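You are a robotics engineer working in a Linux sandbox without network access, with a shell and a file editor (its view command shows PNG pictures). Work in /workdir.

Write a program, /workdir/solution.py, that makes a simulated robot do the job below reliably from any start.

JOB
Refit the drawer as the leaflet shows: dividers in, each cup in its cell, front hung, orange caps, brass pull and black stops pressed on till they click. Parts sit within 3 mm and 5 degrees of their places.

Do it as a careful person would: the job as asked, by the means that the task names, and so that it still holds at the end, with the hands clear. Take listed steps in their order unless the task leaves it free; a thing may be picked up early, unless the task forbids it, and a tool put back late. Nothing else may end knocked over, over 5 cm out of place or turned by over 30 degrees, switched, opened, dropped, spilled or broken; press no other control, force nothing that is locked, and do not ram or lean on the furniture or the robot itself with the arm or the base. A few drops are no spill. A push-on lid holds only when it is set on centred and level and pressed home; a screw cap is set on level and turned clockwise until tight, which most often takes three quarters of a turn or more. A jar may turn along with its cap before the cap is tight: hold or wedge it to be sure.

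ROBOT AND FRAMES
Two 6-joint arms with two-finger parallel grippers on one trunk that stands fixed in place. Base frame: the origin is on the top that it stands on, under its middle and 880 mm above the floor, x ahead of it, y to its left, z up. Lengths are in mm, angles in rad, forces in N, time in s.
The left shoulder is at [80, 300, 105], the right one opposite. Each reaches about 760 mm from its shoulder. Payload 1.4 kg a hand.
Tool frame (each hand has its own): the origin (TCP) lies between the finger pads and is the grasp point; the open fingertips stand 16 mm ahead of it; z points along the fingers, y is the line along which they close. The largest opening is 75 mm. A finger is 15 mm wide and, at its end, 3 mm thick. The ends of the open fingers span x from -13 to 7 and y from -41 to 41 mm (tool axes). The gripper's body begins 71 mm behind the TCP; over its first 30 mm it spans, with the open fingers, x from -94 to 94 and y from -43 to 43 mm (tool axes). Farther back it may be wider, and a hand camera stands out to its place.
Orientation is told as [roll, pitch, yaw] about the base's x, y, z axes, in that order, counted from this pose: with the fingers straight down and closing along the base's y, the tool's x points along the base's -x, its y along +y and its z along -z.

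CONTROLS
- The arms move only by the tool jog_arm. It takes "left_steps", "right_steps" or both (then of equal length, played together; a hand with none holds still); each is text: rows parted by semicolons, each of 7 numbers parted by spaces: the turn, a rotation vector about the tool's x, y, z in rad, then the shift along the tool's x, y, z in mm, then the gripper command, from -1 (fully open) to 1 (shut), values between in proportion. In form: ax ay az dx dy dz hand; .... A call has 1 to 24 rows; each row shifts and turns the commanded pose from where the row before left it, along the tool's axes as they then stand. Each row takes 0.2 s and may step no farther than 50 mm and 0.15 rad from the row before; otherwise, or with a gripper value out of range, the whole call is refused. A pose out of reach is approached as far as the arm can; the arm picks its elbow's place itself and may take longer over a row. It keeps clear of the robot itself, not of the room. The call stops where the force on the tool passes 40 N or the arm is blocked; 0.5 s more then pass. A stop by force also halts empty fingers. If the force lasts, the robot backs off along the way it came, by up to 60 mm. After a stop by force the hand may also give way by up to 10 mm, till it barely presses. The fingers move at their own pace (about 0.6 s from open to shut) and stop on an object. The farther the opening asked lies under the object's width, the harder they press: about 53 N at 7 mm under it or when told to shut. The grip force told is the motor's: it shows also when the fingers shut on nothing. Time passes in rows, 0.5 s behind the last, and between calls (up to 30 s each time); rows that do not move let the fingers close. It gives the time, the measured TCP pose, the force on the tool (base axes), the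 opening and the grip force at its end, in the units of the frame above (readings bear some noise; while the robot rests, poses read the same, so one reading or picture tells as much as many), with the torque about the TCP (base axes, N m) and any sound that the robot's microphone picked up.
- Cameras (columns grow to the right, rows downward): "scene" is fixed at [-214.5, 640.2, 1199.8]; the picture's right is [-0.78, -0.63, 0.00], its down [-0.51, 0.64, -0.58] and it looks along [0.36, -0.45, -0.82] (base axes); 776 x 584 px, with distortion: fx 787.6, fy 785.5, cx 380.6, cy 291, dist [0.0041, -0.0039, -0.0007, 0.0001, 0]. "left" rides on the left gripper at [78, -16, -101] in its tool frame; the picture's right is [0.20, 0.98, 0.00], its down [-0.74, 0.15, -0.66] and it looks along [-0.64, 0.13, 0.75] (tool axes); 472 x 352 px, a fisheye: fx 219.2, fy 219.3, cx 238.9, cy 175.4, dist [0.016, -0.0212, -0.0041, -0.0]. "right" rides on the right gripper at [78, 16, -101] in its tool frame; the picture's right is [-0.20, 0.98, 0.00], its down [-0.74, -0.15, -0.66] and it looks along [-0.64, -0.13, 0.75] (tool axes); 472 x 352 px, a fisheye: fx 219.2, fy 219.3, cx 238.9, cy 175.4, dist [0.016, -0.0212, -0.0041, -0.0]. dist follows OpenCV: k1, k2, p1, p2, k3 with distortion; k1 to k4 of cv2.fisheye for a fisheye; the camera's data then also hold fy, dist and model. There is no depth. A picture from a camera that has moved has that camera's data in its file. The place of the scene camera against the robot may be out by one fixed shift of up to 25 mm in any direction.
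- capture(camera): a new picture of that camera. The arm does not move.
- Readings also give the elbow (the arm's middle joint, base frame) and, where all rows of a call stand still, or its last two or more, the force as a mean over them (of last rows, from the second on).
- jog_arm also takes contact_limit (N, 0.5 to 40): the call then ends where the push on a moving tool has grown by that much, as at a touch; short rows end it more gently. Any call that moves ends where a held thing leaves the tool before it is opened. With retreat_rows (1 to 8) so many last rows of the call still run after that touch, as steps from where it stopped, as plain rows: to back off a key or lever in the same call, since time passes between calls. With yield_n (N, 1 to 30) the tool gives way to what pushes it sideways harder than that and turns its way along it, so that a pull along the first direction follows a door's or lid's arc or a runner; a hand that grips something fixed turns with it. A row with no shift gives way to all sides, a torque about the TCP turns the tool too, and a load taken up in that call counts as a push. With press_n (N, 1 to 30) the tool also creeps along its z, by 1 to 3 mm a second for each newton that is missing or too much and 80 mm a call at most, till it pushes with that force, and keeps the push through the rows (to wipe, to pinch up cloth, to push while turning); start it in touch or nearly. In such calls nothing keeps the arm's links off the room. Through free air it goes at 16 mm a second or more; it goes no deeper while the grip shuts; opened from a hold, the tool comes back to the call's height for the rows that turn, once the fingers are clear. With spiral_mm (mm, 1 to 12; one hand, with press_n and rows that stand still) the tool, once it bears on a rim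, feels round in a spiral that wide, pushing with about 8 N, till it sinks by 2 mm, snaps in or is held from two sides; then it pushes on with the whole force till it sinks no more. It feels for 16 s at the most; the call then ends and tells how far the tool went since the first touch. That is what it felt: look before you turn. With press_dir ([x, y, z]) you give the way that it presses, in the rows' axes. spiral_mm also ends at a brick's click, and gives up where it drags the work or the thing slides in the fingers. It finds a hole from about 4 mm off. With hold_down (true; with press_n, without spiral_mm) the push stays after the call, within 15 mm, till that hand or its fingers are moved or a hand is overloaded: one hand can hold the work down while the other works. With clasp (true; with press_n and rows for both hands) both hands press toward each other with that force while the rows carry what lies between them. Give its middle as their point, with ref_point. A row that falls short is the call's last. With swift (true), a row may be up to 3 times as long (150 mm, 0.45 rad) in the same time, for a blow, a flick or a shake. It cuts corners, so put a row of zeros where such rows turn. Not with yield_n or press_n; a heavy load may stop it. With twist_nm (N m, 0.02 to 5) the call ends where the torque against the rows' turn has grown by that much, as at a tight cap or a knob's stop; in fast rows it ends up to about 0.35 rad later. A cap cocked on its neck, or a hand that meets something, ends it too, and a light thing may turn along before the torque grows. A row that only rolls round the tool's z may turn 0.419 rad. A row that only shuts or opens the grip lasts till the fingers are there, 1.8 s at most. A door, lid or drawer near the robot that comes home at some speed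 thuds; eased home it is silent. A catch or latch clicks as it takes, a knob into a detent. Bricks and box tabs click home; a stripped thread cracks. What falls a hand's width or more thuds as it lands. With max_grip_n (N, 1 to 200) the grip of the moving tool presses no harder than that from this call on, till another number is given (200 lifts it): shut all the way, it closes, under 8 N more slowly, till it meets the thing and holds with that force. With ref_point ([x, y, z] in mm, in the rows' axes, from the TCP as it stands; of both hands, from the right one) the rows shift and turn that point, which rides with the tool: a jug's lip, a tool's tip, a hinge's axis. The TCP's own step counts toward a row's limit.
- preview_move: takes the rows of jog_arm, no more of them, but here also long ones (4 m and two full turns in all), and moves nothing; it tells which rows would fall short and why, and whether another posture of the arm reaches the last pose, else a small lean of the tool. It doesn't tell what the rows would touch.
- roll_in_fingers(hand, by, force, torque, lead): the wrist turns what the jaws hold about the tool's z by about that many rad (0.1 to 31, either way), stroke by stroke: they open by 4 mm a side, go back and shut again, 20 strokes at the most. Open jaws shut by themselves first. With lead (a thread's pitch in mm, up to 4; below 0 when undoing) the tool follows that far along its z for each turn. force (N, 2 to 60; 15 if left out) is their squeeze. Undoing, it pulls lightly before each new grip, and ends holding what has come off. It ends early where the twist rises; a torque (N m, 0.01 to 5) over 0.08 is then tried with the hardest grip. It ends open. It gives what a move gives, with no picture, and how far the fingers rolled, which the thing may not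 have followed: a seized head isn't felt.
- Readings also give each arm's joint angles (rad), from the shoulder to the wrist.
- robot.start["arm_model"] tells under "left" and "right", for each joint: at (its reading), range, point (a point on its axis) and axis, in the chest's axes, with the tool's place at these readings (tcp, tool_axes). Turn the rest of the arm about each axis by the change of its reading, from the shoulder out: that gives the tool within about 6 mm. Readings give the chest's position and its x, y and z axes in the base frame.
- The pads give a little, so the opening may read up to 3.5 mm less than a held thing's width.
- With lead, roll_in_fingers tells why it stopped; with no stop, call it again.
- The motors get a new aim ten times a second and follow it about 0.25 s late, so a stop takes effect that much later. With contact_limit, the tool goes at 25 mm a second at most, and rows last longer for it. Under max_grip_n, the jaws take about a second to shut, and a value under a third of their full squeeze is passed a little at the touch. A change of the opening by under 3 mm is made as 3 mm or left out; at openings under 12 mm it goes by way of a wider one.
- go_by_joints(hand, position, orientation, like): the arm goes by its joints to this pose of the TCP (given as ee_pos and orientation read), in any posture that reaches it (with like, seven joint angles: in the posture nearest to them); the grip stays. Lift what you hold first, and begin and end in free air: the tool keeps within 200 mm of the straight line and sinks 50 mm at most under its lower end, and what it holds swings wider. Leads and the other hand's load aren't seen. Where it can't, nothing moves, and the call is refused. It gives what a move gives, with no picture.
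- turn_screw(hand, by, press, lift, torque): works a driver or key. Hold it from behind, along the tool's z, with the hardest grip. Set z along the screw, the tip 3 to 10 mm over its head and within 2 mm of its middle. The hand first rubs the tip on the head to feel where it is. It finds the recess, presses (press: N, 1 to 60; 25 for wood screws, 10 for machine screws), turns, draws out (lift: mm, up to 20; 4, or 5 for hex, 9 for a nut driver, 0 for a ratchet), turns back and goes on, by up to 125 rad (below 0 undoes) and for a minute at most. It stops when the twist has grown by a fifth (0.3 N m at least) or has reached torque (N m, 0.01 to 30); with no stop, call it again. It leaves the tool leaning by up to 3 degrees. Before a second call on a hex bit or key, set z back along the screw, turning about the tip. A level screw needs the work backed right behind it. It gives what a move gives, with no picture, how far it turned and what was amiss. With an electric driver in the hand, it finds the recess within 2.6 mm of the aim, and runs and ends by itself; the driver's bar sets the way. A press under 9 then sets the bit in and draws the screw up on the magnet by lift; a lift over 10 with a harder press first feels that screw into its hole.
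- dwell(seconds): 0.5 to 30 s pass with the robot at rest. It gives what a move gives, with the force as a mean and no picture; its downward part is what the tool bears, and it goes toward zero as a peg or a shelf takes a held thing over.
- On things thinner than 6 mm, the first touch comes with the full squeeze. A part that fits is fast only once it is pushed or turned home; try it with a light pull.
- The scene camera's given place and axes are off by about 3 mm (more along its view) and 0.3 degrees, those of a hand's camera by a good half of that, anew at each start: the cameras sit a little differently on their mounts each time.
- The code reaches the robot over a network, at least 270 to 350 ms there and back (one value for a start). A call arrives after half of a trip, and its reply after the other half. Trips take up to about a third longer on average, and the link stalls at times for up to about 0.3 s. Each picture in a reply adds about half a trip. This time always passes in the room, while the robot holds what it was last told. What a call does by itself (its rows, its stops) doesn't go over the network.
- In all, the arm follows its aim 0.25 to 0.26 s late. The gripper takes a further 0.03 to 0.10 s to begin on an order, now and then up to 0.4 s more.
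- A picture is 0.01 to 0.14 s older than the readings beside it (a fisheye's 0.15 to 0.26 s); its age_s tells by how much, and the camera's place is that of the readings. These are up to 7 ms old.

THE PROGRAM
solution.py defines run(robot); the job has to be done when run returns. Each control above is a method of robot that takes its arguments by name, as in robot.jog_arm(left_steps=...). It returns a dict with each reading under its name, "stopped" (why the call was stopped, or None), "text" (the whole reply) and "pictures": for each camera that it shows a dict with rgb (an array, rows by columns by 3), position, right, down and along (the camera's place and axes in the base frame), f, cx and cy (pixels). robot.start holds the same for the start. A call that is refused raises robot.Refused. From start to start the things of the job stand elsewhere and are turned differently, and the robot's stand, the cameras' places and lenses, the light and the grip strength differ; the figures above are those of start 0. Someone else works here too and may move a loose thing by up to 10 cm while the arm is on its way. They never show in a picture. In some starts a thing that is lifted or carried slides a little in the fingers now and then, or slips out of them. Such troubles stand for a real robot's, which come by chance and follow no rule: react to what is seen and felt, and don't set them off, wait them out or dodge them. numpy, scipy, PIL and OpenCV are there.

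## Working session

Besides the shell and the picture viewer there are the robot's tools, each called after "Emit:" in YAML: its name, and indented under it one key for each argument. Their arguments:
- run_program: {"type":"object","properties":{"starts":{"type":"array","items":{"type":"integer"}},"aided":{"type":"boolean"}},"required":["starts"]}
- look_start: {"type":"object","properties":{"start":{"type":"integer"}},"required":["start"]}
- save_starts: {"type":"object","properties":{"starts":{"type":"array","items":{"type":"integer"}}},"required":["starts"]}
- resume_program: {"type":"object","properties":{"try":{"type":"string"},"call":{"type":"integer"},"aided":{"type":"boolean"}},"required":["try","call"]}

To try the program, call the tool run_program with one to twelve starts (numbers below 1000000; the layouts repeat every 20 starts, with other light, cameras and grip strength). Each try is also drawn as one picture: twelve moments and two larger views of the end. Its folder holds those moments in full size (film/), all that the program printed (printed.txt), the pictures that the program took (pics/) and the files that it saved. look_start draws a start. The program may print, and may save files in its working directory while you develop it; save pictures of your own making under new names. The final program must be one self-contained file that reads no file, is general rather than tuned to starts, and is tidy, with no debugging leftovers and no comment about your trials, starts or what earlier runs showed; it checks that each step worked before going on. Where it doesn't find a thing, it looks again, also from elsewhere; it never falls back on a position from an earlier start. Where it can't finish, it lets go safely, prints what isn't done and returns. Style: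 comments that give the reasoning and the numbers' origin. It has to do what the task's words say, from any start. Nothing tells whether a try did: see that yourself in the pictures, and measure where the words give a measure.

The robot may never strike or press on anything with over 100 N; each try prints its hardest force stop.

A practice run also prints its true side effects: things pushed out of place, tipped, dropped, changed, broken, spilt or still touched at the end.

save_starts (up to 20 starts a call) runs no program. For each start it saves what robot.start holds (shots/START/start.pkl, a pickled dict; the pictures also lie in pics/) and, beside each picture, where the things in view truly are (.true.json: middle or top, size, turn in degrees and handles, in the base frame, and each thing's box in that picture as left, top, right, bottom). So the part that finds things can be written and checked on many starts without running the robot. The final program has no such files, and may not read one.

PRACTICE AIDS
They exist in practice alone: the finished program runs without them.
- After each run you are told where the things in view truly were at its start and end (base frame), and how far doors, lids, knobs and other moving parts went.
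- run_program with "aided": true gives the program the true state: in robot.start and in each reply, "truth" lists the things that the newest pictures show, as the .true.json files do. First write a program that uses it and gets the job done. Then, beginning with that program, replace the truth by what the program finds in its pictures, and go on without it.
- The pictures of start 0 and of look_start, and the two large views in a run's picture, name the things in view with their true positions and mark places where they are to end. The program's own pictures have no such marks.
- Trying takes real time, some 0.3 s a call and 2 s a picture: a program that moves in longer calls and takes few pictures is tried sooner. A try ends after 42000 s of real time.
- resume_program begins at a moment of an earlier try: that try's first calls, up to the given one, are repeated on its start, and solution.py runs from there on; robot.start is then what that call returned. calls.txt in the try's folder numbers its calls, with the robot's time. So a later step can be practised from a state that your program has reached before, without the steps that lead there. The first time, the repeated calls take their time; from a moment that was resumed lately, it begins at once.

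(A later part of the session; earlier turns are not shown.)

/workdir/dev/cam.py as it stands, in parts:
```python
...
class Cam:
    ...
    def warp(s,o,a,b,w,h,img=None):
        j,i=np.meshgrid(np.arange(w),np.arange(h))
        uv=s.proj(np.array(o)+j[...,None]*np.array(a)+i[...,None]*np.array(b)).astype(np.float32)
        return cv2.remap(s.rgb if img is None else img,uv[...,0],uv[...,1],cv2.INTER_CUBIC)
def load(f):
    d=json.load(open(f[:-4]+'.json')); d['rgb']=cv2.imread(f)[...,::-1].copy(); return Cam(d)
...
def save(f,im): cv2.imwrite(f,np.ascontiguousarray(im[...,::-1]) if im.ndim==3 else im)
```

View /workdir/v/a.png

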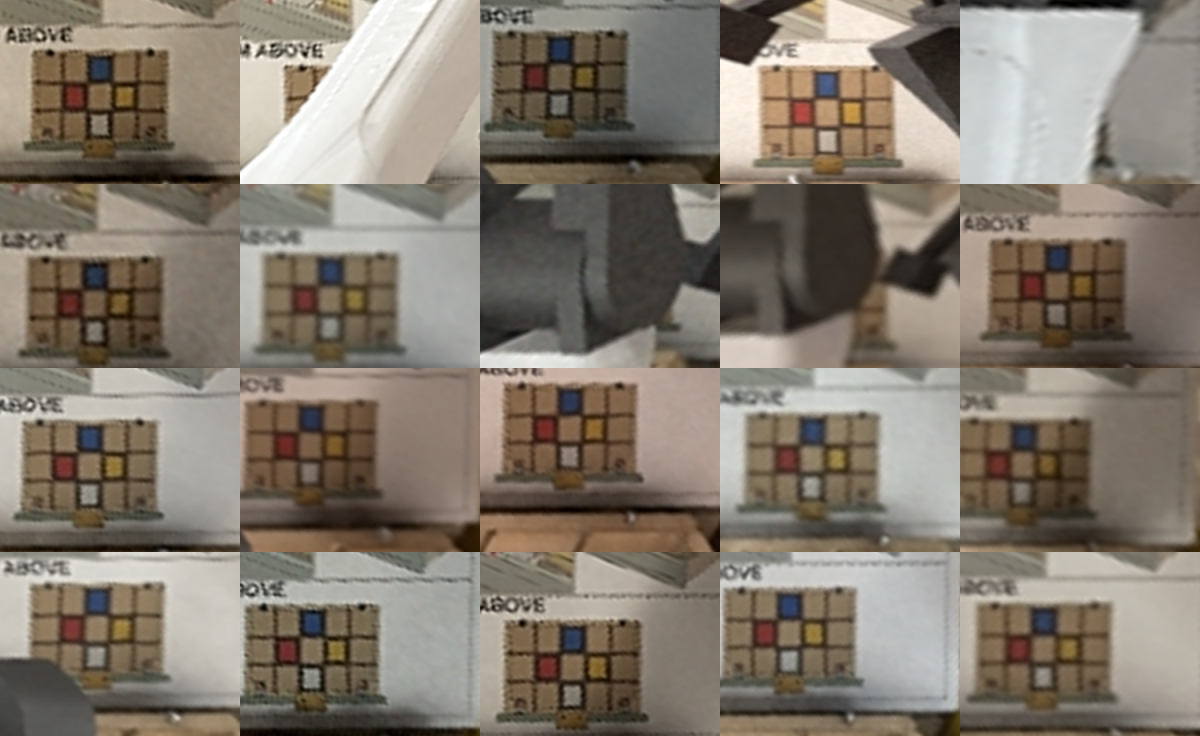

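```bash
cd /workdir; cat > dev/t.py <<'EOF'
from cam import *
T=np.array([571.5,0,338.5]); d=np.array([-0.52,0,-0.854])
ims=[load(f'shots/{s}/pics/000_scene.png').warp(T+[0,215,0]-d*5,[0,-.33,0],d*.33,1330,930) for s in (0,)]
save('v/b.png',ims[0])
EOF
python3 dev/t.py
```

```text
(no output)
```

View /workdir/v/b.png

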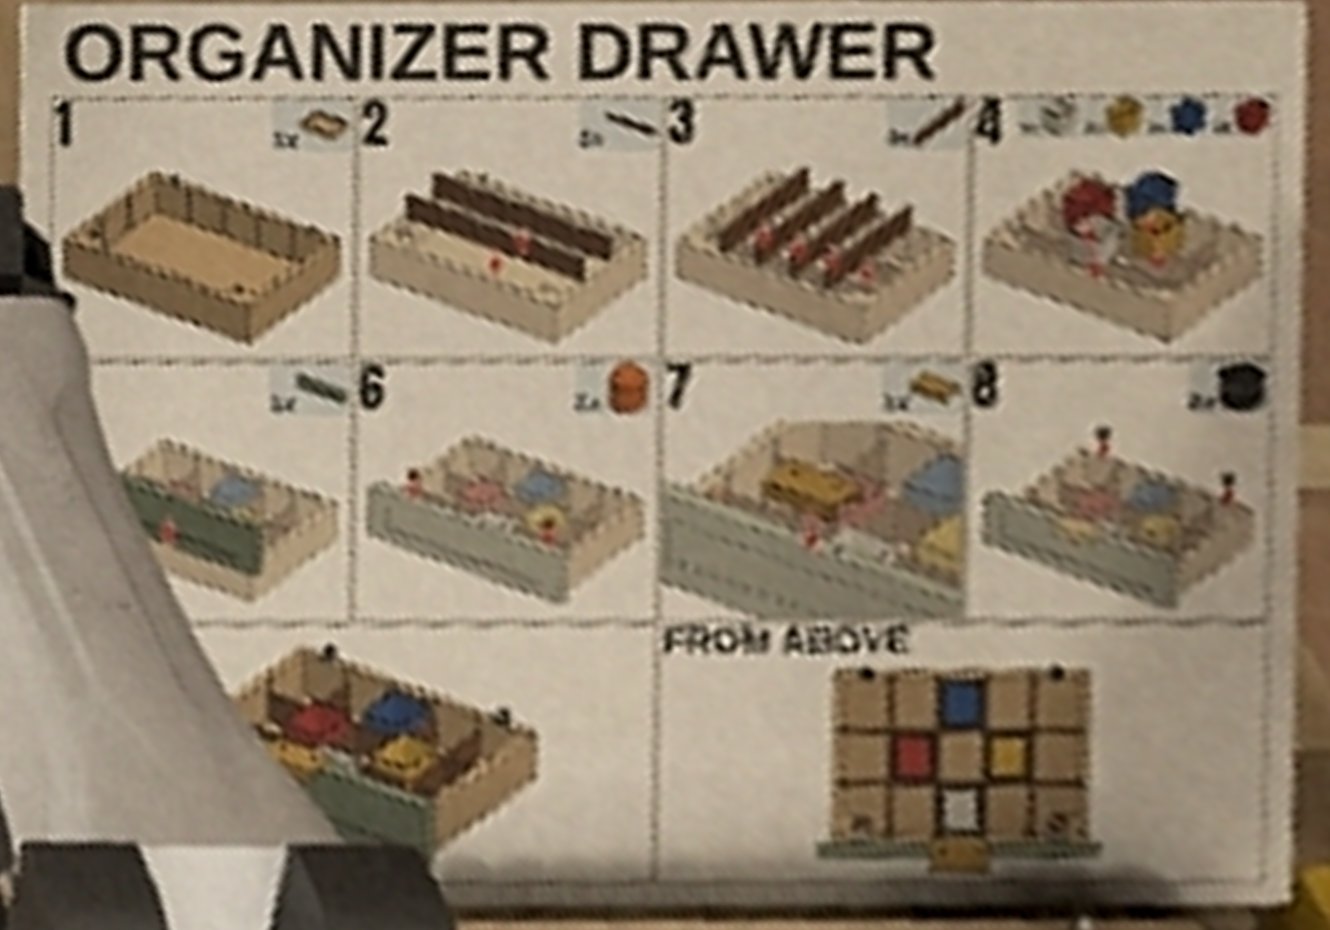

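```bash
cd /workdir; cat > dev/t.py <<'EOF'
import numpy as np, pickle
from scipy.spatial.transform import Rotation as Rot
np.set_printoptions(precision=3,suppress=True,linewidth=150)
R0=np.diag([-1.,1,-1])
def Rof(o): return Rot.from_euler('xyz',o).as_matrix()@R0
def fk(m,q,pts=False):
    R=np.eye(3);t=np.zeros(3);out=[]
    for i in range(7):
        a=np.array(m['axis'][i]);p=np.array(m['point'][i])
        out.append((R@p+t,R@a))
        if i==2: continue
        r=Rot.from_rotvec(a/np.linalg.norm(a)*(q[i]-m['at'][i])).as_matrix()
        t=t+R@(p-r@p); R=R@r
    if pts: return out
    return R@np.array(m['tcp'])+t, R@np.array(m['tool_axes']).T
for s in (1,5):
  d=pickle.load(open(f'shots/{s}/start.pkl','rb'))
  for h in ('left','right'):
    m=d['arm_model'][h]
    q=[0,0,0,np.pi/2,np.pi/2,np.pi/2,0]
    print(h,m['at'],d[h+'_joint angles'],d['chest position']); 
    if s==1:
        for p,a in fk(m,q,True): print('  ',p,a)
    print(fk(m,q))
d=pickle.load(open('shots/1/start.pkl','rb'))
for h,r in pickle.load(open('runs/003_start1/log.pkl','rb')):
    if h=='scene': continue
    if h+'_joint angles' not in r: print(list(r)); break
    p,R=fk(d['arm_model'][h],r[h+'_joint angles'])
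    c=r['pictures'][h]; Rr=Rof(r[h+'_orientation']); pr=np.array(r[h+'_ee_pos'])
    print(h,p+[0,0,105]-pr,Rot.from_matrix(R@Rr.T).as_rotvec(), Rr.T@(c['position']-pr), Rr.T@c['along'],c['age_s'])
EOF
python3 dev/t.py
```

```text
left [0.011, 0.42918, 0.0, 1.33238, 1.38509, 1.56102, 0.01239] [0.01, 0.429, 0.0, 1.332, 1.386, 1.56, 0.012] [-0.2, 0.1, 104.9]
   [ 60.  300.  -40.9] [ 0.  0. -1.]
   [ 80.001 300.02    0.   ] [0. 1. 0.]
   [ 80.001 300.02    0.   ] [0. 0. 0.]
   [ 80.029 299.929 264.06 ] [0. 1. 0.]
   [325.023 300.    324.   ] [0. 1. 0.]
   [364.501 299.93  249.999] [ 1. -0. -0.]
   [324.98  299.939 214.697] [ 0. -0.  1.]
(array([280.955, 299.972,  83.762]), array([[-1., -0., -0.],
       [-0.,  1.,  0.],
       [ 0.,  0., -1.]]))
right [0.00977, 0.44296, 0.0, 1.28543, 1.42314, 1.55875, 0.01431] [0.01, 0.443, 0.0, 1.285, 1.422, 1.559, 0.014] [-0.2, 0.1, 104.9]
   [  60.  -300.   -40.9] [0. 0. 1.]
   [  80.001 -299.995    0.   ] [0. 1. 0.]
   [  80.001 -299.995    0.   ] [0. 0. 0.]
   [  80.013 -299.993  264.094] [ 0.  1. -0.]
   [ 324.947 -299.948  324.077] [ 0.  1. -0.]
   [ 364.485 -300.027  250.067] [-1.  0.  0.]
   [ 324.937 -299.963  214.769] [-0.  0. -1.]
(array([ 280.952, -300.029,   83.709]), array([[-1.,  0., -0.],
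       [-0.,  1.,  0.],
       [ 0., -0., -1.]]))
left [0.01047, 0.43162, 0.0, 1.36886, 1.34617, 1.55666, 0.01484] [0.01, 0.431, 0.0, 1.368, 1.346, 1.557, 0.016] [-0.1, -0.0, 105.2]
(array([280.997, 300.028,  83.72 ]), array([[-1., -0., -0.],
       [-0.,  1., -0.],
       [ 0., -0., -1.]]))
right [0.00838, 0.44436, 0.0, 1.28369, 1.42157, 1.55753, 0.01414] [0.009, 0.445, 0.0, 1.285, 1.422, 1.557, 0.014] [-0.1, -0.0, 105.2]
(array([ 280.978, -299.97 ,   83.756]), array([[-1.,  0., -0.],
       [-0.,  1.,  0.],
       [ 0.,  0., -1.]]))
['stopped', 'text', 'taken', 'truth', 'pictures']
```

```bash
cd /workdir; cat > dev/base.py <<'EOF'
import numpy as np, pickle, cv2
np.set_printoptions(precision=3,suppress=True,linewidth=170)
from scipy.spatial.transform import Rotation as Rot
R0=np.diag([-1.,1,-1])
def rot(v): return cv2.Rodrigues(np.asarray(v,float).reshape(3,1))[0]
def rvec(R): return Rot.from_matrix(R).as_rotvec()
def Rof(o): return Rot.from_euler('xyz',o).as_matrix()@R0
def Tm(R,p):
    T=np.eye(4);T[:3,:3]=R;T[:3,3]=p;return T
def P(p,o=(0,0,0)): return Tm(Rof(o),p)
def inv(T): return Tm(T[:3,:3].T,-T[:3,:3].T@T[:3,3])
def show(T): return '%s %s'%(np.round(T[:3,3],1),np.round(np.degrees(Rot.from_matrix(T[:3,:3]@R0).as_euler('xyz')),2))
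J=[0,1,3,4,5,6]
class Kin:
    def __init__(s,m,chest=(0,0,105.)):
        s.at=np.array(m['at'])[J]; s.pt=np.array(m['point'])[J]+chest; s.ax=np.array(m['axis'])[J]; s.ax/=np.linalg.norm(s.ax,axis=1)[:,None]
        s.rng=np.array(m['range'])[J]; u,_,vt=np.linalg.svd(np.array(m['tool_axes']).T); s.T0=Tm(u@vt,np.array(m['tcp'])+chest)
    def fk(s,q,jac=False):
        T=np.eye(4);ps=[];ax=[]
        for i in range(6):
            ps.append(T[:3,:3]@s.pt[i]+T[:3,3]);ax.append(T[:3,:3]@s.ax[i])
            r=rot(s.ax[i]*(q[i]-s.at[i])); T=T@Tm(r,s.pt[i]-r@s.pt[i])
        T=T@s.T0
        if not jac: return T
        ax=np.array(ax); return T,np.vstack([np.cross(ax,T[:3,3]-np.array(ps)).T,ax.T])
    def ik(s,T,q=None):
        if q is None:
            q=s.at.copy(); a=np.arctan2(T[1,3]-s.pt[0][1],T[0,3]-s.pt[0][0]); q[0]=a*s.ax[0][2]
            yaw=np.arctan2(-T[1,0],-T[0,0]); q[5]=((yaw-a+np.pi)%(2*np.pi)-np.pi)*np.sign(s.ax[5][2])
        q=np.array(q,float)
        for _ in range(40):
            F,Jm=s.fk(q,True); e=np.r_[T[:3,3]-F[:3,3],rvec(T[:3,:3]@F[:3,:3].T)]
            d=np.linalg.solve(Jm,e); m=np.abs(d).max(); q+=d*min(1,.3/max(m,1e-9))
            if m<1e-7: return q
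        return q*np.nan
    def margin(s,q): return np.minimum(q-s.rng[:,0],s.rng[:,1]-q)
def txt(rows): return '; '.join(' '.join('%.5f'%v for v in r) for r in rows)
def row(A,B,g): D=inv(A)@B; return list(rvec(D[:3,:3]))+list(D[:3,3])+[g]
EOF
cat > dev/t.py <<'EOF'
from base import *
d=pickle.load(open('shots/1/start.pkl','rb'))
K={h:Kin(d['arm_model'][h]) for h in ('left','right')}
def zmax(h,x,y,o):
    best=None
    for z in range(20,300,4):
        q=K[h].ik(P([x,y,z],o))
        if np.all(K[h].margin(q)>0.0): best=z
    return best
for yaw in (0,-1.57,1.0):
  for x in (170,200,250,285,320,380):
    print('yaw',yaw,'x',x,[zmax('left',x,y,[0,0,yaw]) for y in (400,300,200,125,92,30,0,-30,-92,-125)])
EOF
python3 dev/t.py
```

```text
yaw 0 x 170 [164, 152, 164, 176, 180, 176, 168, 160, 128, 104]
yaw 0 x 200 [172, 164, 172, 176, 176, 172, 164, 152, 120, 92]
yaw 0 x 250 [176, 176, 176, 176, 176, 164, 152, 140, 96, 64]
yaw 0 x 285 [176, 180, 176, 172, 168, 152, 140, 124, 76, 32]
yaw 0 x 320 [172, 176, 172, 164, 156, 140, 124, 104, 44, None]
yaw 0 x 380 [152, 160, 152, 140, 128, 100, 80, 52, None, None]
yaw -1.57 x 170 [136, 132, 164, 176, 180, 168, 160, 148, 104, 68]
yaw -1.57 x 200 [152, 148, 168, 180, 176, 168, 156, 144, 96, 56]
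yaw -1.57 x 250 [168, 168, 176, 176, 172, 160, 148, 128, 76, 28]
yaw -1.57 x 285 [176, 176, 180, 172, 168, 148, 136, 116, 56, None]
yaw -1.57 x 320 [180, 180, 176, 168, 160, 136, 120, 100, 24, None]
yaw -1.57 x 380 [172, 172, 164, 148, 136, 104, 84, 52, None, None]
yaw 1.0 x 170 [168, 144, 148, 168, 172, 180, None, None, None, None]
yaw 1.0 x 200 [172, 160, 160, 172, 176, 176, 176, None, None, None]
yaw 1.0 x 250 [176, 172, 176, 176, 180, 172, 168, 160, 132, None]
yaw 1.0 x 285 [176, 176, 176, 176, 176, 168, 160, 152, 120, 92]
yaw 1.0 x 320 [172, 176, 176, 172, 172, 160, 148, 136, 100, 68]
yaw 1.0 x 380 [156, 168, 164, 156, 152, 132, 120, 104, 48, None]
```

```bash
cd /workdir; cat > dev/harness.py <<'EOF'
class Arm:
    def __init__(s,robot,h,log):
        s.robot=robot;s.h=h;s.log=log;s.K=Kin(robot.start['arm_model'][h]);s.take(robot.start);s.cmd=s.T.copy();s.g=-1
    def take(s,r):
        s.r=r;s.T=P(r[s.h+'_ee_pos'],r[s.h+'_orientation']);s.q=np.array(r[s.h+'_joint angles'])[J]
    def jog(s,rows,**kw):
        while rows:
            r=s.robot.jog_arm(**{s.h+'_steps':txt(rows[:24])},**kw); 
            s.log.append(dict(k='jog',h=s.h,rows=rows[:24],kw=kw,r=r,cmd=s.cmd.copy())); rows=rows[24:]; s.take(r)
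            if 'reach' in r['text'] or r['stopped']: print('!!',[l for l in r['text'].split('\n') if 'reach' in l],r['stopped'])
        return r
    def go(s,T,frm=None,still=0,**kw):
        A=s.cmd if frm is None else frm
        q0=s.K.ik(A,s.q);q1=s.K.ik(T)
        assert np.all(s.K.margin(q1)>0),(show(T),q1)
        n=1
        while True:
            Ts=[s.K.fk(q0+(q1-q0)*i/n) for i in range(n+1)]
            rows=[row(a,b,s.g) for a,b in zip(Ts,Ts[1:])]
            if max(max(np.linalg.norm(r[:3])/.12,np.linalg.norm(r[3:6])/35) for r in rows)<1: break
            n+=1
        s.cmd=T.copy()
        return s.jog(rows+[[0]*6+[s.g]]*still,**kw)
    def snap(s,tag=''):
        r=s.robot.capture(camera=s.h); s.log.append(dict(k='pic',h=s.h,tag=tag,pic=r['pictures'][s.h],r=s.r,truth=r.get('truth'),cmd=s.cmd.copy()))
    def rep(s,t=''):
        print(t,'cmd',show(s.cmd),'err',s.T[:3,3]-s.cmd[:3,3],'dq',np.round(1000*(s.q-s.K.ik(s.cmd,s.q))),'F',s.r[s.h+'_contact_force'])
EOF
cat > dev/exp1.py <<'EOF'
def run(robot):
    log=[]
    L=Arm(robot,'left',log);R=Arm(robot,'right',log)
    for i in range(3): L.jog([[0]*6+[-1]]); L.rep('zero')
    for i in range(4):
        L.go(P([330,290,140]),still=1); L.rep('a')
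        L.go(P([330,200,150]),still=1); L.rep('b')
    for d in ([1,0,0],[0,1,0],[0,0,-1],[-1,0,0],[0,-1,0],[0,0,1]):
        for i in range(6):
            T=L.cmd.copy();T[:3,3]+=np.array(d)*1.5;L.go(T);L.rep(str(d))
    pickle.dump(log,open('log.pkl','wb'))
EOF
cat dev/base.py dev/harness.py dev/exp1.py > solution.py
```

```text
(no output)
```

Emit:
run_program:
  starts: [1]

```text
start 1: the program ran to its end; ended at 54 s after 47 calls; force stops 0; side effects: none; picture: runs/004_start1/film.png
truly, at the start (base frame, mm): long divider middle [330.0, 408.0, 34.0], turned 0.0 degrees; long divider middle [330.0, 371.0, 34.0], turned 0.0 degrees; short divider middle [285.0, 334.0, 34.0], turned 0.0 degrees; short divider middle [285.0, 297.0, 34.0], turned 0.0 degrees; short divider middle [285.0, 260.0, 34.0], turned 0.0 degrees; short divider middle [285.0, 223.0, 34.0], turned 0.0 degrees; sage drawer front panel middle [340.0, -393.0, 62.0], turned 0.0 degrees; red insert cup middle [315.0, -309.0, 42.0], turned -90.0 degrees; blue insert cup middle [315.0, -227.0, 42.0], turned -90.0 degrees; yellow insert cup middle [407.0, -244.0, 42.0], turned -90.0 degrees; white insert cup middle [407.0, -326.0, 42.0], turned -90.0 degrees; brass edge pull middle [183.0, -292.0, 30.0], turned -90.0 degrees; locking cap middle [250.0, -213.0, 24.0], turned -90.0 degrees; rubber stop middle [250.0, -306.0, 23.0], turned -90.0 degrees; locking cap middle [234.0, -272.0, 24.0], turned -141.0 degrees; drawer work board middle [385.0, 0.0, 31.0], turned -90.0 degrees
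truly, at the end (base frame, mm): long divider middle [330.0, 408.0, 34.0], turned 0.0 degrees; long divider middle [330.0, 371.0, 34.0], turned 0.0 degrees; short divider middle [285.0, 334.0, 34.0], turned 0.0 degrees; short divider middle [285.0, 297.0, 34.0], turned 0.0 degrees; short divider middle [285.0, 260.0, 34.0], turned 0.0 degrees; short divider middle [285.0, 223.0, 34.0], turned 0.0 degrees; sage drawer front panel middle [340.0, -393.0, 62.0], turned 0.0 degrees; red insert cup middle [315.0, -309.0, 42.0], turned -90.0 degrees; blue insert cup middle [315.0, -227.0, 42.0], turned -90.0 degrees; yellow insert cup middle [407.0, -244.0, 42.0], turned -90.0 degrees; white insert cup middle [407.0, -326.0, 42.0], turned -90.0 degrees; brass edge pull middle [183.0, -292.0, 30.0], turned -90.0 degrees; locking cap middle [250.0, -213.0, 24.0], turned -90.0 degrees; rubber stop middle [250.0, -306.0, 23.0], turned -90.0 degrees; locking cap middle [234.0, -272.0, 24.0], turned -141.0 degrees; maple drawer carcass middle [297.0, 0.0, 62.0], turned -90.0 degrees
  9.  -4.   9.] F [1.4, -0.9, 0.5]
[0, 0, -1] cmd [339. 209. 144.] [0. 0. 0.] err [-0.8 -2.6  4.8] dq [  6.  -6. -15.  12.  -4.   9.] F [0.8, -0.8, 1.7]
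[0, 0, -1] cmd [339.  209.  142.5] [0. 0. 0.] err [-0.9 -2.5  4.4] dq [  6.  -5. -13.  12.  -4.   9.] F [0.2, 0.4, 0.8]
[0, 0, -1] cmd [339. 209. 141.] [0. 0. 0.] err [-1.2 -2.5  4.2] dq [  6.  -5. -12.  11.  -4.   9.] F [1.7, -1.0, 2.4]
[-1, 0, 0] cmd [337.5 209.  141. ] [0. 0. 0.] err [ 0.1 -2.4  3.4] dq [  5.   1. -16.  12.  -4.   7.] F [2.1, -1.4, 2.0]
[-1, 0, 0] cmd [336. 209. 141.] [0. 0. 0.] err [ 0.1 -1.9  2.1] dq [  4.   7. -16.  13.  -4.   6.] F [2.6, -0.5, 1.1]
[-1, 0, 0] cmd [334.5 209.  141. ] [0. 0. 0.] err [ 0.2 -1.8  0.5] dq [  3.  13. -15.  13.  -4.   5.] F [2.5, -0.7, 2.1]
[-1, 0, 0] cmd [333. 209. 141.] [0. 0. 0.] err [ 0.6 -1.3 -1.2] dq [  2.  16. -13.  12.  -4.   4.] F [2.4, -0.8, 1.8]
[-1, 0, 0] cmd [331.5 209.  141. ] [0. 0. 0.] err [ 1.2 -1.5 -1.9] dq [  2.  22. -17.  11.  -4.   2.] F [3.2, -1.3, 2.1]
[-1, 0, 0] cmd [330. 209. 141.] [0. 0. 0.] err [ 0.8 -1.1 -1.9] dq [  1.  21. -15.  13.  -4.   1.] F [3.4, -1.0, 0.6]
[0, -1, 0] cmd [330.  207.5 141. ] [0. 0. 0.] err [ 0.5 -0.1 -1.9] dq [ -2.  19. -13.  12.  -4.  -3.] F [2.2, -0.6, 0.8]
[0, -1, 0] cmd [330. 206. 141.] [0. 0. 0.] err [ 0.4  1.3 -1.9] dq [ -5.  17. -11.  12.  -4.  -8.] F [2.8, 0.2, 1.2]
[0, -1, 0] cmd [330.  204.5 141. ] [0. 0. 0.] err [ 0.3  2.5 -1.9] dq [ -9.  16.  -9.  11.  -4. -11.] F [1.7, 0.1, 0.3]
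[0, -1, 0] cmd [330. 203. 141.] [0. 0. 0.] err [-0.2  2.3 -1.7] dq [-7. 14. -6. 11. -4. -9.] F [3.2, 0.0, 0.0]
[0, -1, 0] cmd [330.  201.5 141. ] [0. 0. 0.] err [-0.6  2.1 -1.7] dq [-7. 12. -4. 11. -4. -9.] F [1.8, 0.2, 0.6]
[0, -1, 0] cmd [330. 200. 141.] [0. 0. 0.] err [-1.3  2.1 -1.5] dq [-6. 10. -2. 10. -4. -8.] F [1.1, 0.8, -0.4]
[0, 0, 1] cmd [330.  200.  142.5] [0. 0. 0.] err [-1.4  2.  -2.9] dq [-6. 10.  4.  4. -4. -6.] F [1.0, -0.7, -0.6]
[0, 0, 1] cmd [330. 200. 144.] [0. 0. 0.] err [-1.4  2.  -4.4] dq [-6.  7. 11. -2. -4. -6.] F [0.8, 0.3, -0.9]
[0, 0, 1] cmd [330.  200.  145.5] [0. 0. 0.] err [-1.4  1.9 -5.7] dq [-6.  9. 16. -6. -4. -6.] F [0.4, 0.3, -1.5]
[0, 0, 1] cmd [330. 200. 147.] [0. 0. 0.] err [-1.5  1.9 -7.1] dq [ -4.   6.  22. -12.  -4.  -6.] F [-1.1, 1.1, -1.0]
[0, 0, 1] cmd [330.  200.  148.5] [0. 0. 0.] err [-0.9  1.5 -7. ] dq [ -4.   8.  22. -13.  -4.  -6.] F [-0.9, 0.4, -2.5]
[0, 0, 1] cmd [330. 200. 150.] [0. 0. 0.] err [-0.7  1.4 -6.6] dq [ -4.   7.  21. -13.  -4.  -6.] F [-2.3, 0.9, -1.7]
```

```bash
cd /workdir; cat $(ls -d runs/* | tail -1)/printed.txt | sed 's/  */ /g'
```

```text
zero cmd [396.4 294.1 117.4] [-0.63 0.29 0.11] err [ 0. -0.3 0. ] dq [ 2. 0. -2. -0. 0. -0.] F [-0.5, -0.5, 0.0]
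zero cmd [396.4 294.1 117.4] [-0.63 0.29 0.11] err [ 0. -0.3 0. ] dq [ 2. 0. -2. -0. 0. -0.] F [0.2, 0.8, -0.2]
zero cmd [396.4 294.1 117.4] [-0.63 0.29 0.11] err [ 0. -0.3 0. ] dq [ 2. 0. -2. -0. 0. -0.] F [0.0, -0.3, -1.0]
a cmd [330. 290. 140.] [0. 0. 0.] err [ 6.1 1.6 -1.6] dq [ -9. 19. -18. -7. -9. -13.] F [3.2, 0.8, 2.0]
b cmd [330. 200. 150.] [0. 0. 0.] err [-2.2 1. -0.6] dq [ -4. -17. 24. -15. -11. -17.] F [-3.1, 1.9, -1.6]
a cmd [330. 290. 140.] [0. 0. 0.] err [-0.1 -2.7 -1.1] dq [ 5. 15. -11. 12. -4. 17.] F [3.9, -0.8, 2.1]
b cmd [330. 200. 150.] [0. 0. 0.] err [-2.4 1. -0.2] dq [ -1. -19. 22. -13. -5. -13.] F [-2.6, 1.4, -2.9]
a cmd [330. 290. 140.] [0. 0. 0.] err [ 1.1 -2.3 -1.7] dq [ 5. 21. -14. 11. -2. 19.] F [2.9, -0.4, 1.1]
b cmd [330. 200. 150.] [0. 0. 0.] err [-2.5 2.2 -0.5] dq [ -4. -21. 24. -13. -4. -18.] F [-3.6, 1.5, -2.2]
a cmd [330. 290. 140.] [0. 0. 0.] err [ 0.6 -2.7 -1. ] dq [ 6. 19. -14. 14. 0. 19.] F [2.6, 0.2, 2.0]
b cmd [330. 200. 150.] [0. 0. 0.] err [-2.2 1.7 -0.9] dq [ -3. -19. 24. -15. -4. -15.] F [-2.5, 1.8, -2.6]
[1, 0, 0] cmd [331.5 200. 150. ] [0. 0. 0.] err [-2.1 1. -0.1] dq [ -2. -18. 21. -12. -4. -7.] F [-3.0, 0.5, -1.6]
[1, 0, 0] cmd [333. 200. 150.] [0. 0. 0.] err [-3.2 0.7 -0.2] dq [ -0. -20. 24. -13. -4. -5.] F [-3.0, 0.8, -1.2]
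[1, 0, 0] cmd [334.5 200. 150. ] [0. 0. 0.] err [-2.5 0. 0.4] dq [ 1. -19. 19. -11. -4. -4.] F [-4.1, 1.6, -2.1]
[1, 0, 0] cmd [336. 200. 150.] [0. 0. 0.] err [-2.9 0.2 0. ] dq [ 1. -19. 23. -11. -4. -3.] F [-3.0, 0.7, -2.9]
[1, 0, 0] cmd [337.5 200. 150. ] [0. 0. 0.] err [-3.1 0. -0.3] dq [ 1. -20. 25. -13. -4. -1.] F [-3.6, 0.8, -2.3]
[1, 0, 0] cmd [339. 200. 150.] [0. 0. 0.] err [-3.4 -0.2 -0.5] dq [ 2. -20. 27. -14. -4. -0.] F [-3.7, 1.2, -2.3]
[0, 1, 0] cmd [339. 201.5 150. ] [0. 0. 0.] err [-2.7 -1.5 -0.6] dq [ 4. -17. 22. -14. -4. 4.] F [-2.9, 0.9, -2.9]
[0, 1, 0] cmd [339. 203. 150.] [0. 0. 0.] err [-2.8 -2.6 -0.2] dq [ 8. -13. 18. -9. -4. 8.] F [-3.5, 1.0, -3.3]
[0, 1, 0] cmd [339. 204.5 150. ] [0. 0. 0.] err [-2. -2.7 -0.1] dq [ 8. -13. 15. -11. -4. 11.] F [-2.2, 0.2, -1.4]
[0, 1, 0] cmd [339. 206. 150.] [0. 0. 0.] err [-1.8 -3. 0. ] dq [ 8. -9. 13. -10. -4. 12.] F [-2.3, -0.1, -0.4]
[0, 1, 0] cmd [339. 207.5 150. ] [0. 0. 0.] err [-1.5 -3.6 0. ] dq [ 9. -10. 11. -10. -4. 12.] F [-1.3, -0.2, -1.0]
[0, 1, 0] cmd [339. 209. 150.] [0. 0. 0.] err [-0.9 -3.6 -0.2] dq [ 8. -6. 9. -9. -4. 12.] F [-1.8, -0.1, -0.7]
[0, 0, -1] cmd [339. 209. 148.5] [0. 0. 0.] err [-0.8 -3.5 1.3] dq [ 8. -5. 2. -3. -4. 10.] F [-1.2, -0.9, 0.6]
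[0, 0, -1] cmd [339. 209. 147.] [0. 0. 0.] err [-0.7 -3.5 2.7] dq [ 8. -7. -5. 3. -4. 10.] F [0.4, 0.4, 0.3]
[0, 0, -1] cmd [339. 209. 145.5] [0. 0. 0.] err [-0.5 -2.8 4.2] dq [ 6. -4. -11. 9. -4. 9.] F [1.4, -0.9, 0.5]
[0, 0, -1] cmd [339. 209. 144.] [0. 0. 0.] err [-0.8 -2.6 4.8] dq [ 6. -6. -15. 12. -4. 9.] F [0.8, -0.8, 1.7]
[0, 0, -1] cmd [339. 209. 142.5] [0. 0. 0.] err [-0.9 -2.5 4.4] dq [ 6. -5. -13. 12. -4. 9.] F [0.2, 0.4, 0.8]
[0, 0, -1] cmd [339. 209. 141.] [0. 0. 0.] err [-1.2 -2.5 4.2] dq [ 6. -5. -12. 11. -4. 9.] F [1.7, -1.0, 2.4]
[-1, 0, 0] cmd [337.5 209. 141. ] [0. 0. 0.] err [ 0.1 -2.4 3.4] dq [ 5. 1. -16. 12. -4. 7.] F [2.1, -1.4, 2.0]
[-1, 0, 0] cmd [336. 209. 141.] [0. 0. 0.] err [ 0.1 -1.9 2.1] dq [ 4. 7. -16. 13. -4. 6.] F [2.6, -0.5, 1.1]
[-1, 0, 0] cmd [334.5 209. 141. ] [0. 0. 0.] err [ 0.2 -1.8 0.5] dq [ 3. 13. -15. 13. -4. 5.] F [2.5, -0.7, 2.1]
[-1, 0, 0] cmd [333. 209. 141.] [0. 0. 0.] err [ 0.6 -1.3 -1.2] dq [ 2. 16. -13. 12. -4. 4.] F [2.4, -0.8, 1.8]
[-1, 0, 0] cmd [331.5 209. 141. ] [0. 0. 0.] err [ 1.2 -1.5 -1.9] dq [ 2. 22. -17. 11. -4. 2.] F [3.2, -1.3, 2.1]
[-1, 0, 0] cmd [330. 209. 141.] [0. 0. 0.] err [ 0.8 -1.1 -1.9] dq [ 1. 21. -15. 13. -4. 1.] F [3.4, -1.0, 0.6]
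[0, -1, 0] cmd [330. 207.5 141. ] [0. 0. 0.] err [ 0.5 -0.1 -1.9] dq [ -2. 19. -13. 12. -4. -3.] F [2.2, -0.6, 0.8]
[0, -1, 0] cmd [330. 206. 141.] [0. 0. 0.] err [ 0.4 1.3 -1.9] dq [ -5. 17. -11. 12. -4. -8.] F [2.8, 0.2, 1.2]
[0, -1, 0] cmd [330. 204.5 141. ] [0. 0. 0.] err [ 0.3 2.5 -1.9] dq [ -9. 16. -9. 11. -4. -11.] F [1.7, 0.1, 0.3]
[0, -1, 0] cmd [330. 203. 141.] [0. 0. 0.] err [-0.2 2.3 -1.7] dq [-7. 14. -6. 11. -4. -9.] F [3.2, 0.0, 0.0]
[0, -1, 0] cmd [330. 201.5 141. ] [0. 0. 0.] err [-0.6 2.1 -1.7] dq [-7. 12. -4. 11. -4. -9.] F [1.8, 0.2, 0.6]
[0, -1, 0] cmd [330. 200. 141.] [0. 0. 0.] err [-1.3 2.1 -1.5] dq [-6. 10. -2. 10. -4. -8.] F [1.1, 0.8, -0.4]
[0, 0, 1] cmd [330. 200. 142.5] [0. 0. 0.] err [-1.4 2. -2.9] dq [-6. 10. 4. 4. -4. -6.] F [1.0, -0.7, -0.6]
[0, 0, 1] cmd [330. 200. 144.] [0. 0. 0.] err [-1.4 2. -4.4] dq [-6. 7. 11. -2. -4. -6.] F [0.8, 0.3, -0.9]
[0, 0, 1] cmd [330. 200. 145.5] [0. 0. 0.] err [-1.4 1.9 -5.7] dq [-6. 9. 16. -6. -4. -6.] F [0.4, 0.3, -1.5]
[0, 0, 1] cmd [330. 200. 147.] [0. 0. 0.] err [-1.5 1.9 -7.1] dq [ -4. 6. 22. -12. -4. -6.] F [-1.1, 1.1, -1.0]
[0, 0, 1] cmd [330. 200. 148.5] [0. 0. 0.] err [-0.9 1.5 -7. ] dq [ -4. 8. 22. -13. -4. -6.] F [-0.9, 0.4, -2.5]
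[0, 0, 1] cmd [330. 200. 150.] [0. 0. 0.] err [-0.7 1.4 -6.6] dq [ -4. 7. 21. -13. -4. -6.] F [-2.3, 0.9, -1.7]
```

```bash
cd /workdir; cat > dev/exp2.py <<'EOF'
LP=[([330,294,140],[0,0,0]),([300,250,110],[0,0,0]),([250,330,100],[0,.3,0]),([330,400,100],[0,0,0]),([330,330,130],[0,0,-1.5]),([300,330,130],[0,0,1.5]),([300,260,150],[0,0,-1.2]),
 ([300,170,140],[0,0,-1.57]),([300,100,140],[0,0,-1.57]),([300,20,135],[0,0,-1.57]),([300,-40,130],[-.15,0,-1.57]),([250,0,135],[0,0,-1.57]),([200,0,135],[0,0,-1.57]),([200,120,130],[0,0,-1.57]),
 ([200,120,130],[0,0,0]),([230,125,120],[0,0.3,0]),([230,0,130],[0,0.1,0]),([280,0,135],[0,0,0]),([280,90,135],[0,0,0]),([330,90,135],[0,0,0]),([370,120,130],[0,0,0]),([370,0,135],[0,-.25,0]),([280,-90,135],[0,-.3,0]),
 ([330,0,80],[0,0,0]),([300,70,75],[0,0,0]),([300,70,75],[0,0,-1.57]),([300,70,140],[0,0,-1.]),([300,100,140],[0,0,1.]),([300,130,140],[0,0,1.3]),([330,294,140],[0,0,0])]
RP=[([330,-294,150],[0,0,0]),([250,-280,120],[0,0,0]),([200,-280,90],[0,0,0]),([180,-292,80],[0,.3,0]),([200,-260,70],[0,0,1.2]),([200,-260,70],[0,0,-1.2]),([200,-280,150],[0,0,-1.2]),([230,-370,150],[0,0,-1.57]),([340,-370,150],[0,0,-1.57]),([440,-350,145],[0,0,-1.57]),([340,-390,150],[0,0,0]),([400,-390,150],[0,0,0]),([260,-390,150],[0,0,0]),([340,-390,150],[0,0,1.57]),
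 ([300,-260,150],[0,0,1.2]),([300,-170,140],[0,0,1.57]),([300,-100,140],[0,0,1.57]),([300,-20,135],[0,0,1.57]),([200,0,135],[0,0,1.57]),([200,-120,130],[0,0,1.57]),([200,-120,130],[0,0,0]),([230,-125,120],[0,0.3,0]),([280,0,135],[0,0,0]),([280,-90,135],[0,0,0]),([370,-120,130],[0,0,0]),([300,-70,135],[0,0,0]),([300,-70,75],[0,0,0]),([300,-70,140],[0,0,0]),([330,-294,150],[0,0,0])]
def run(robot):
    log=[dict(k='start',r=robot.start)]
    L=Arm(robot,'left',log);R=Arm(robot,'right',log)
    for A,ps in ((L,LP),(R,RP)):
        for i,(p,o) in enumerate(ps):
            A.go(P(p,o),still=1); A.snap(i)
        for g in (1,0,-1):
            A.g=g; A.jog([[0]*6+[g]]*3); A.snap('g%d'%g); print(A.r[A.h+'_opening'])
    pickle.dump(log,open('log.pkl','wb'))
EOF
cat dev/base.py dev/harness.py dev/exp2.py > solution.py
cat > dev/t.py <<'EOF'
import sys; sys.path.insert(0,'.')
from solution import *
d=pickle.load(open('shots/1/start.pkl','rb'))
for h,ps in (('left',LP),('right',RP)):
    K=Kin(d['arm_model'][h])
    for p,o in ps:
        m=K.margin(K.ik(P(p,o)))
        if not np.all(m>0.01): print(h,p,o,m)
EOF
python3 dev/t.py
```

```text
left [300, -40, 130] [-0.15, 0, -1.57] [nan nan nan nan nan nan]
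right [400, -390, 150] [0, 0, 0] [ 2.353  1.553  1.052 -0.012  1.536  1.829]
```

```bash
cd /workdir; sed -i 's/\[-.15,0,-1.57\]/[0,-.2,-1.57]/; s/\[400,-390,150\],\[0,0,0\]/[400,-390,150],[0,-.08,0]/' dev/exp2.py; cat dev/base.py dev/harness.py dev/exp2.py > solution.py; python3 dev/t.py
```

```text
(no output)
```

Emit:
run_program:
  starts: [0,1]
  aided: true

```text
start 0: the program ran to its end; ended at 172 s after 131 calls; force stops 0; side effects: none; picture: runs/005_start0/film.png
truly, at the start (base frame, mm): long divider middle [330.0, 408.0, 34.0], turned 0.0 degrees; long divider middle [330.0, 371.0, 34.0], turned 0.0 degrees; short divider middle [285.0, 334.0, 34.0], turned 0.0 degrees; short divider middle [285.0, 297.0, 34.0], turned 0.0 degrees; short divider middle [285.0, 260.0, 34.0], turned 0.0 degrees; short divider middle [285.0, 223.0, 34.0], turned 0.0 degrees; sage drawer front panel middle [340.0, -393.0, 62.0], turned 0.0 degrees; red insert cup middle [315.0, -309.0, 42.0], turned -90.0 degrees; blue insert cup middle [315.0, -227.0, 42.0], turned -90.0 degrees; yellow insert cup middle [407.0, -244.0, 42.0], turned -90.0 degrees; white insert cup middle [407.0, -326.0, 42.0], turned -90.0 degrees; brass edge pull middle [183.0, -292.0, 30.0], turned -90.0 degrees; locking cap middle [250.0, -213.0, 24.0], turned -90.0 degrees; rubber stop middle [250.0, -306.0, 23.0], turned -90.0 degrees; locking cap middle [250.0, -259.0, 24.0], turned -90.0 degrees; rubber stop middle [193.0, -213.0, 23.0], turned -90.0 degrees
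truly, at the end (base frame, mm): long divider middle [330.0, 408.0, 34.0], turned 0.0 degrees; long divider middle [330.0, 371.0, 34.0], turned 0.0 degrees; short divider middle [285.0, 334.0, 34.0], turned 0.0 degrees; short divider middle [285.0, 297.0, 34.0], turned 0.0 degrees; short divider middle [285.0, 260.0, 34.0], turned 0.0 degrees; short divider middle [285.0, 223.0, 34.0], turned 0.0 degrees; sage drawer front panel middle [340.0, -393.0, 62.0], turned 0.0 degrees; red insert cup middle [315.0, -309.0, 42.0], turned -90.0 degrees; blue insert cup middle [315.0, -227.0, 42.0], turned -90.0 degrees; yellow insert cup middle [407.0, -244.0, 42.0], turned -90.0 degrees; white insert cup middle [407.0, -326.0, 42.0], turned -90.0 degrees; brass edge pull middle [183.0, -292.0, 30.0], turned -90.0 degrees; locking cap middle [250.0, -213.0, 24.0], turned -90.0 degrees; rubber stop middle [250.0, -306.0, 23.0], turned -90.0 degrees; locking cap middle [250.0, -259.0, 24.0], turned -90.0 degrees; rubber stop middle [193.0, -213.0, 23.0], turned -90.0 degrees
0.0
38.0
74.9
!! ["right hand out of reach, approached as far as the arm can: row 5 (row 5: the arm would meet the robot's body; short by 2.0 mm and 0.122 rad)"] None
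!! ['right hand out of reach, approached as far as the arm can: row 9 (row 9: joint 6 at its end (1 is at the shoulder); short by 4.0 mm and 0.087 rad)'] None
!! ["right hand out of reach, approached as far as the arm can: row 1 (row 1: the arm would meet the robot's body; short by 19.0 mm and 0.0 rad)"] None
!! ["right hand out of reach, approached as far as the arm can: row 1 (row 1: the arm would meet the robot's body; short by 26.0 mm and 0.0 rad)"] None
!! ['right hand out of reach, approached as far as the arm can: row 2 (row 2: joint 4 at its end (1 is at the shoulder); short by 30.0 mm and 0.0 rad)'] None
!! ['right hand out of reach, approached as far as the arm can: row 3 (row 3: joint 4 at its end (1 is at the shoulder); short by 5.0 mm and 0.052 rad)'] None
!! ["right hand out of reach, approached as far as the arm can: row 2 (row 2: the arm would meet the robot's body; short by 10.0 mm and 0.017 rad)"] None
0.0
38.0
74.9

start 1: the program ran to its end; ended at 167 s after 131 calls; force stops 0; side effects: none; picture: runs/005_start1/film.png
truly, at the start (base frame, mm): long divider middle [330.0, 408.0, 34.0], turned 0.0 degrees; long divider middle [330.0, 371.0, 34.0], turned 0.0 degrees; short divider middle [285.0, 334.0, 34.0], turned 0.0 degrees; short divider middle [285.0, 297.0, 34.0], turned 0.0 degrees; short divider middle [285.0, 260.0, 34.0], turned 0.0 degrees; short divider middle [285.0, 223.0, 34.0], turned 0.0 degrees; sage drawer front panel middle [340.0, -393.0, 62.0], turned 0.0 degrees; red insert cup middle [315.0, -309.0, 42.0], turned -90.0 degrees; blue insert cup middle [315.0, -227.0, 42.0], turned -90.0 degrees; yellow insert cup middle [407.0, -244.0, 42.0], turned -90.0 degrees; white insert cup middle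 [407.0, -326.0, 42.0], turned -90.0 degrees; brass edge pull middle [183.0, -292.0, 30.0], turned -90.0 degrees; locking cap middle [250.0, -213.0, 24.0], turned -90.0 degrees; rubber stop middle [250.0, -306.0, 23.0], turned -90.0 degrees; locking cap middle [234.0, -272.0, 24.0], turned -141.0 degrees; drawer work board middle [385.0, 0.0, 31.0], turned -90.0 degrees
truly, at the end (base frame, mm): long divider middle [330.0, 408.0, 34.0], turned 0.0 degrees; long divider middle [330.0, 371.0, 34.0], turned 0.0 degrees; short divider middle [285.0, 334.0, 34.0], turned 0.0 degrees; short divider middle [285.0, 297.0, 34.0], turned 0.0 degrees; short divider middle [285.0, 260.0, 34.0], turned 0.0 degrees; short divider middle [285.0, 223.0, 34.0], turned 0.0 degrees; sage drawer front panel middle [340.0, -393.0, 62.0], turned 0.0 degrees; red insert cup middle [315.0, -309.0, 42.0], turned -90.0 degrees; blue insert cup middle [315.0, -227.0, 42.0], turned -90.0 degrees; yellow insert cup middle [407.0, -244.0, 42.0], turned -90.0 degrees; white insert cup middle [407.0, -326.0, 42.0], turned -90.0 degrees; brass edge pull middle [183.0, -292.0, 30.0], turned -90.0 degrees; locking cap middle [250.0, -213.0, 24.0], turned -90.0 degrees; rubber stop middle [250.0, -306.0, 23.0], turned -90.0 degrees; locking cap middle [234.0, -272.0, 24.0], turned -141.0 degrees; rubber stop middle [193.0, -213.0, 23.0], turned -90.0 degrees
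0.0
38.1
74.9
!! ["right hand out of reach, approached as far as the arm can: row 5 (row 5: the arm would meet the robot's body; short by 2.0 mm and 0.122 rad)"] None
!! ['right hand out of reach, approached as far as the arm can: row 9 (row 9: joint 6 at its end (1 is at the shoulder); short by 4.0 mm and 0.087 rad)'] None
!! ["right hand out of reach, approached as far as the arm can: row 1 (row 1: the arm would meet the robot's body; short by 17.0 mm and 0.0 rad)"] None
!! ["right hand out of reach, approached as far as the arm can: row 1 (row 1: the arm would meet the robot's body; short by 27.0 mm and 0.0 rad)"] None
!! ['right hand out of reach, approached as far as the arm can: row 2 (row 2: joint 4 at its end (1 is at the shoulder); short by 26.0 mm and 0.0 rad)'] None
!! ['right hand out of reach, approached as far as the arm can: row 3 (row 3: joint 4 at its end (1 is at the shoulder); short by 5.0 mm and 0.052 rad)'] None
!! ["right hand out of reach, approached as far as the arm can: row 2 (row 2: the arm would meet the robot's body; short by 10.0 mm and 0.017 rad)"] None
0.0
38.1
74.9
```

```bash
cd /workdir; cat > dev/t.py <<'EOF'
from base import *
from cam import *
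log=pickle.load(open('runs/005_start1/log.pkl','rb'))
seen={}
pics=[e for e in log if e['k']=='pic']
for i,e in enumerate(pics):
    h=e['h']
    print(i,h,e['tag'],show(P(e['r'][h+'_ee_pos'],e['r'][h+'_orientation'])))
    for t in (e['truth'] or []):
        if isinstance(t,dict): seen[t['name']]=t
for k,v in seen.items():
    if 'drawer' in k: print(v)
print(type(pics[0]['truth']))
EOF
python3 dev/t.py | sed 's/  */ /g' | tail -40
cat > dev/pv.py <<'EOF'
# view pictures of a log: pv.py log out cols scale idx...
import sys,pickle,cv2,numpy as np
pics=[e for e in pickle.load(open(sys.argv[1],'rb')) if e['k']=='pic']
cols,sc=int(sys.argv[3]),float(sys.argv[4]); ims=[]
for i in sys.argv[5:]:
    im=pics[int(i)]['pic']['rgb'][::-1,::-1,::-1][60:]
    im=np.ascontiguousarray(cv2.resize(im,None,fx=sc,fy=sc,interpolation=cv2.INTER_CUBIC)); cv2.putText(im,i,(5,15),0,.5,(0,255,255),1); ims.append(im)
while len(ims)%cols: ims.append(ims[0]*0)
cv2.imwrite(sys.argv[2],np.vstack([np.hstack(ims[i:i+cols]) for i in range(0,len(ims),cols)]))
EOF
python3 dev/pv.py runs/005_start1/log.pkl v/a.png 2 1.7 7 15 24 25
```

```text
29 left 29 [323.9 292.3 139.9] [0.63 0.57 0.8 ]
30 left g1 [324.3 293.6 140.1] [0.63 0.63 0.11]
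31 left g0 [324.5 293.9 140.2] [ 0.63 0.63 -0.11]
32 left g-1 [324.7 293.9 140.3] [ 0.63 0.52 -0.11]
33 right 0 [ 334.4 -294. 148.3] [ 0.57 -0.17 -0.11]
34 right 1 [ 249.4 -280.4 121. ] [0.4 1.03 0.11]
35 right 2 [ 199.6 -280.7 92.3] [0.52 0.57 0.17]
36 right 3 [ 179.3 -290.1 76.7] [-0.23 16.5 -0.11]
37 right 4 [ 198.8 -258.7 71.5] [ 0.69 -0.06 67.38]
38 right 5 [ 189.5 -261.7 72.2] [ 0.4 -0.29 45.09]
39 right 6 [ 205.4 -254.3 146.7] [ 0.29 -0.69 44. ]
40 right 7 [ 271.1 -196.9 148.6] [ 0.4 0.69 23.49]
41 right 8 [231.3 -98. 149.2] [ 0.29 0.29 23.43]
42 right 9 [177. -11.1 145.6] [ 0.4 -0.11 23.49]
43 right 10 [252.3 -81.8 148.1] [ 0.52 0.23 111.61]
44 right 11 [230.3 -38.5 150.1] [ 0.11 -3.32 113.22]
45 right 12 [ 283.6 -155.6 148.7] [ 0.4 -0.57 111.78]
46 right 13 [ 281. -116.6 150.2] [ -0.4 -0.4 163.81]
47 right 14 [ 144.2 -119.5 150. ] [ -0.52 -0.57 145.59]
48 right 15 [ 55. -103.4 144.1] [ -0.17 -0.52 165.99]
49 right 16 [ 50.3 -103.3 141.7] [ 0.29 -0.17 165.99]
50 right 17 [ 50.2 -103.1 141.7] [ 0.29 -0.17 165.93]
51 right 18 [ 2.2 -186.1 141.7] [ -0.29 -0.8 166.73]
52 right 19 [ 34.5 -192.3 143.9] [ -0.57 -0.92 164.73]
53 right 20 [ 38.7 -200.6 140.9] [ 0.17 0.8 77.01]
54 right 21 [ 50.2 -175.1 128.6] [-1.6 13.87 74.89]
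55 right 22 [ 10.7 -141.1 139. ] [-1.32 7.91 77.29]
56 right 23 [ 94. -149.2 142. ] [-1.03 6.13 74.89]
57 right 24 [140.7 -81.5 126.2] [-0.92 7.39 75.29]
58 right 25 [ 85. -127.1 138.7] [-1.78 6.13 76.32]
59 right 26 [ 82.3 -140.7 80.4] [-2.01 7.79 76.03]
60 right 27 [ 83.7 -131. 137.4] [-1.89 6.88 75.97]
61 right 28 [ 302.5 -154.2 154.5] [-1.38 5.9 74.94]
62 right g1 [ 302.9 -154.5 154.8] [-1.32 6.3 75.4 ]
63 right g0 [ 303. -154.3 154.9] [-1.32 6.3 75.4 ]
64 right g-1 [ 303. -154.2 155.3] [-1.38 6.3 75.4 ]
{'name': 'sage drawer front panel', 'centre': [340.0, -393.0, 62.0], 'size': [360.0, 53.0, 92.0], 'yaw': 0.0, 'tilt': 0, 'foot_top_z': [16.0, 108.0]}
{'name': 'maple drawer carcass', 'centre': [297.0, 0.0, 62.0], 'size': [324.0, 224.0, 75.0], 'yaw': -90.0, 'tilt': 0, 'foot_top_z': [24.0, 99.0]}
{'name': 'drawer work board', 'centre': [385.0, 0.0, 31.0], 'size': [860.0, 470.0, 61.0], 'yaw': -90.0, 'tilt': 0, 'foot_top_z': [0.0, 61.0]}
<class 'list'>
```

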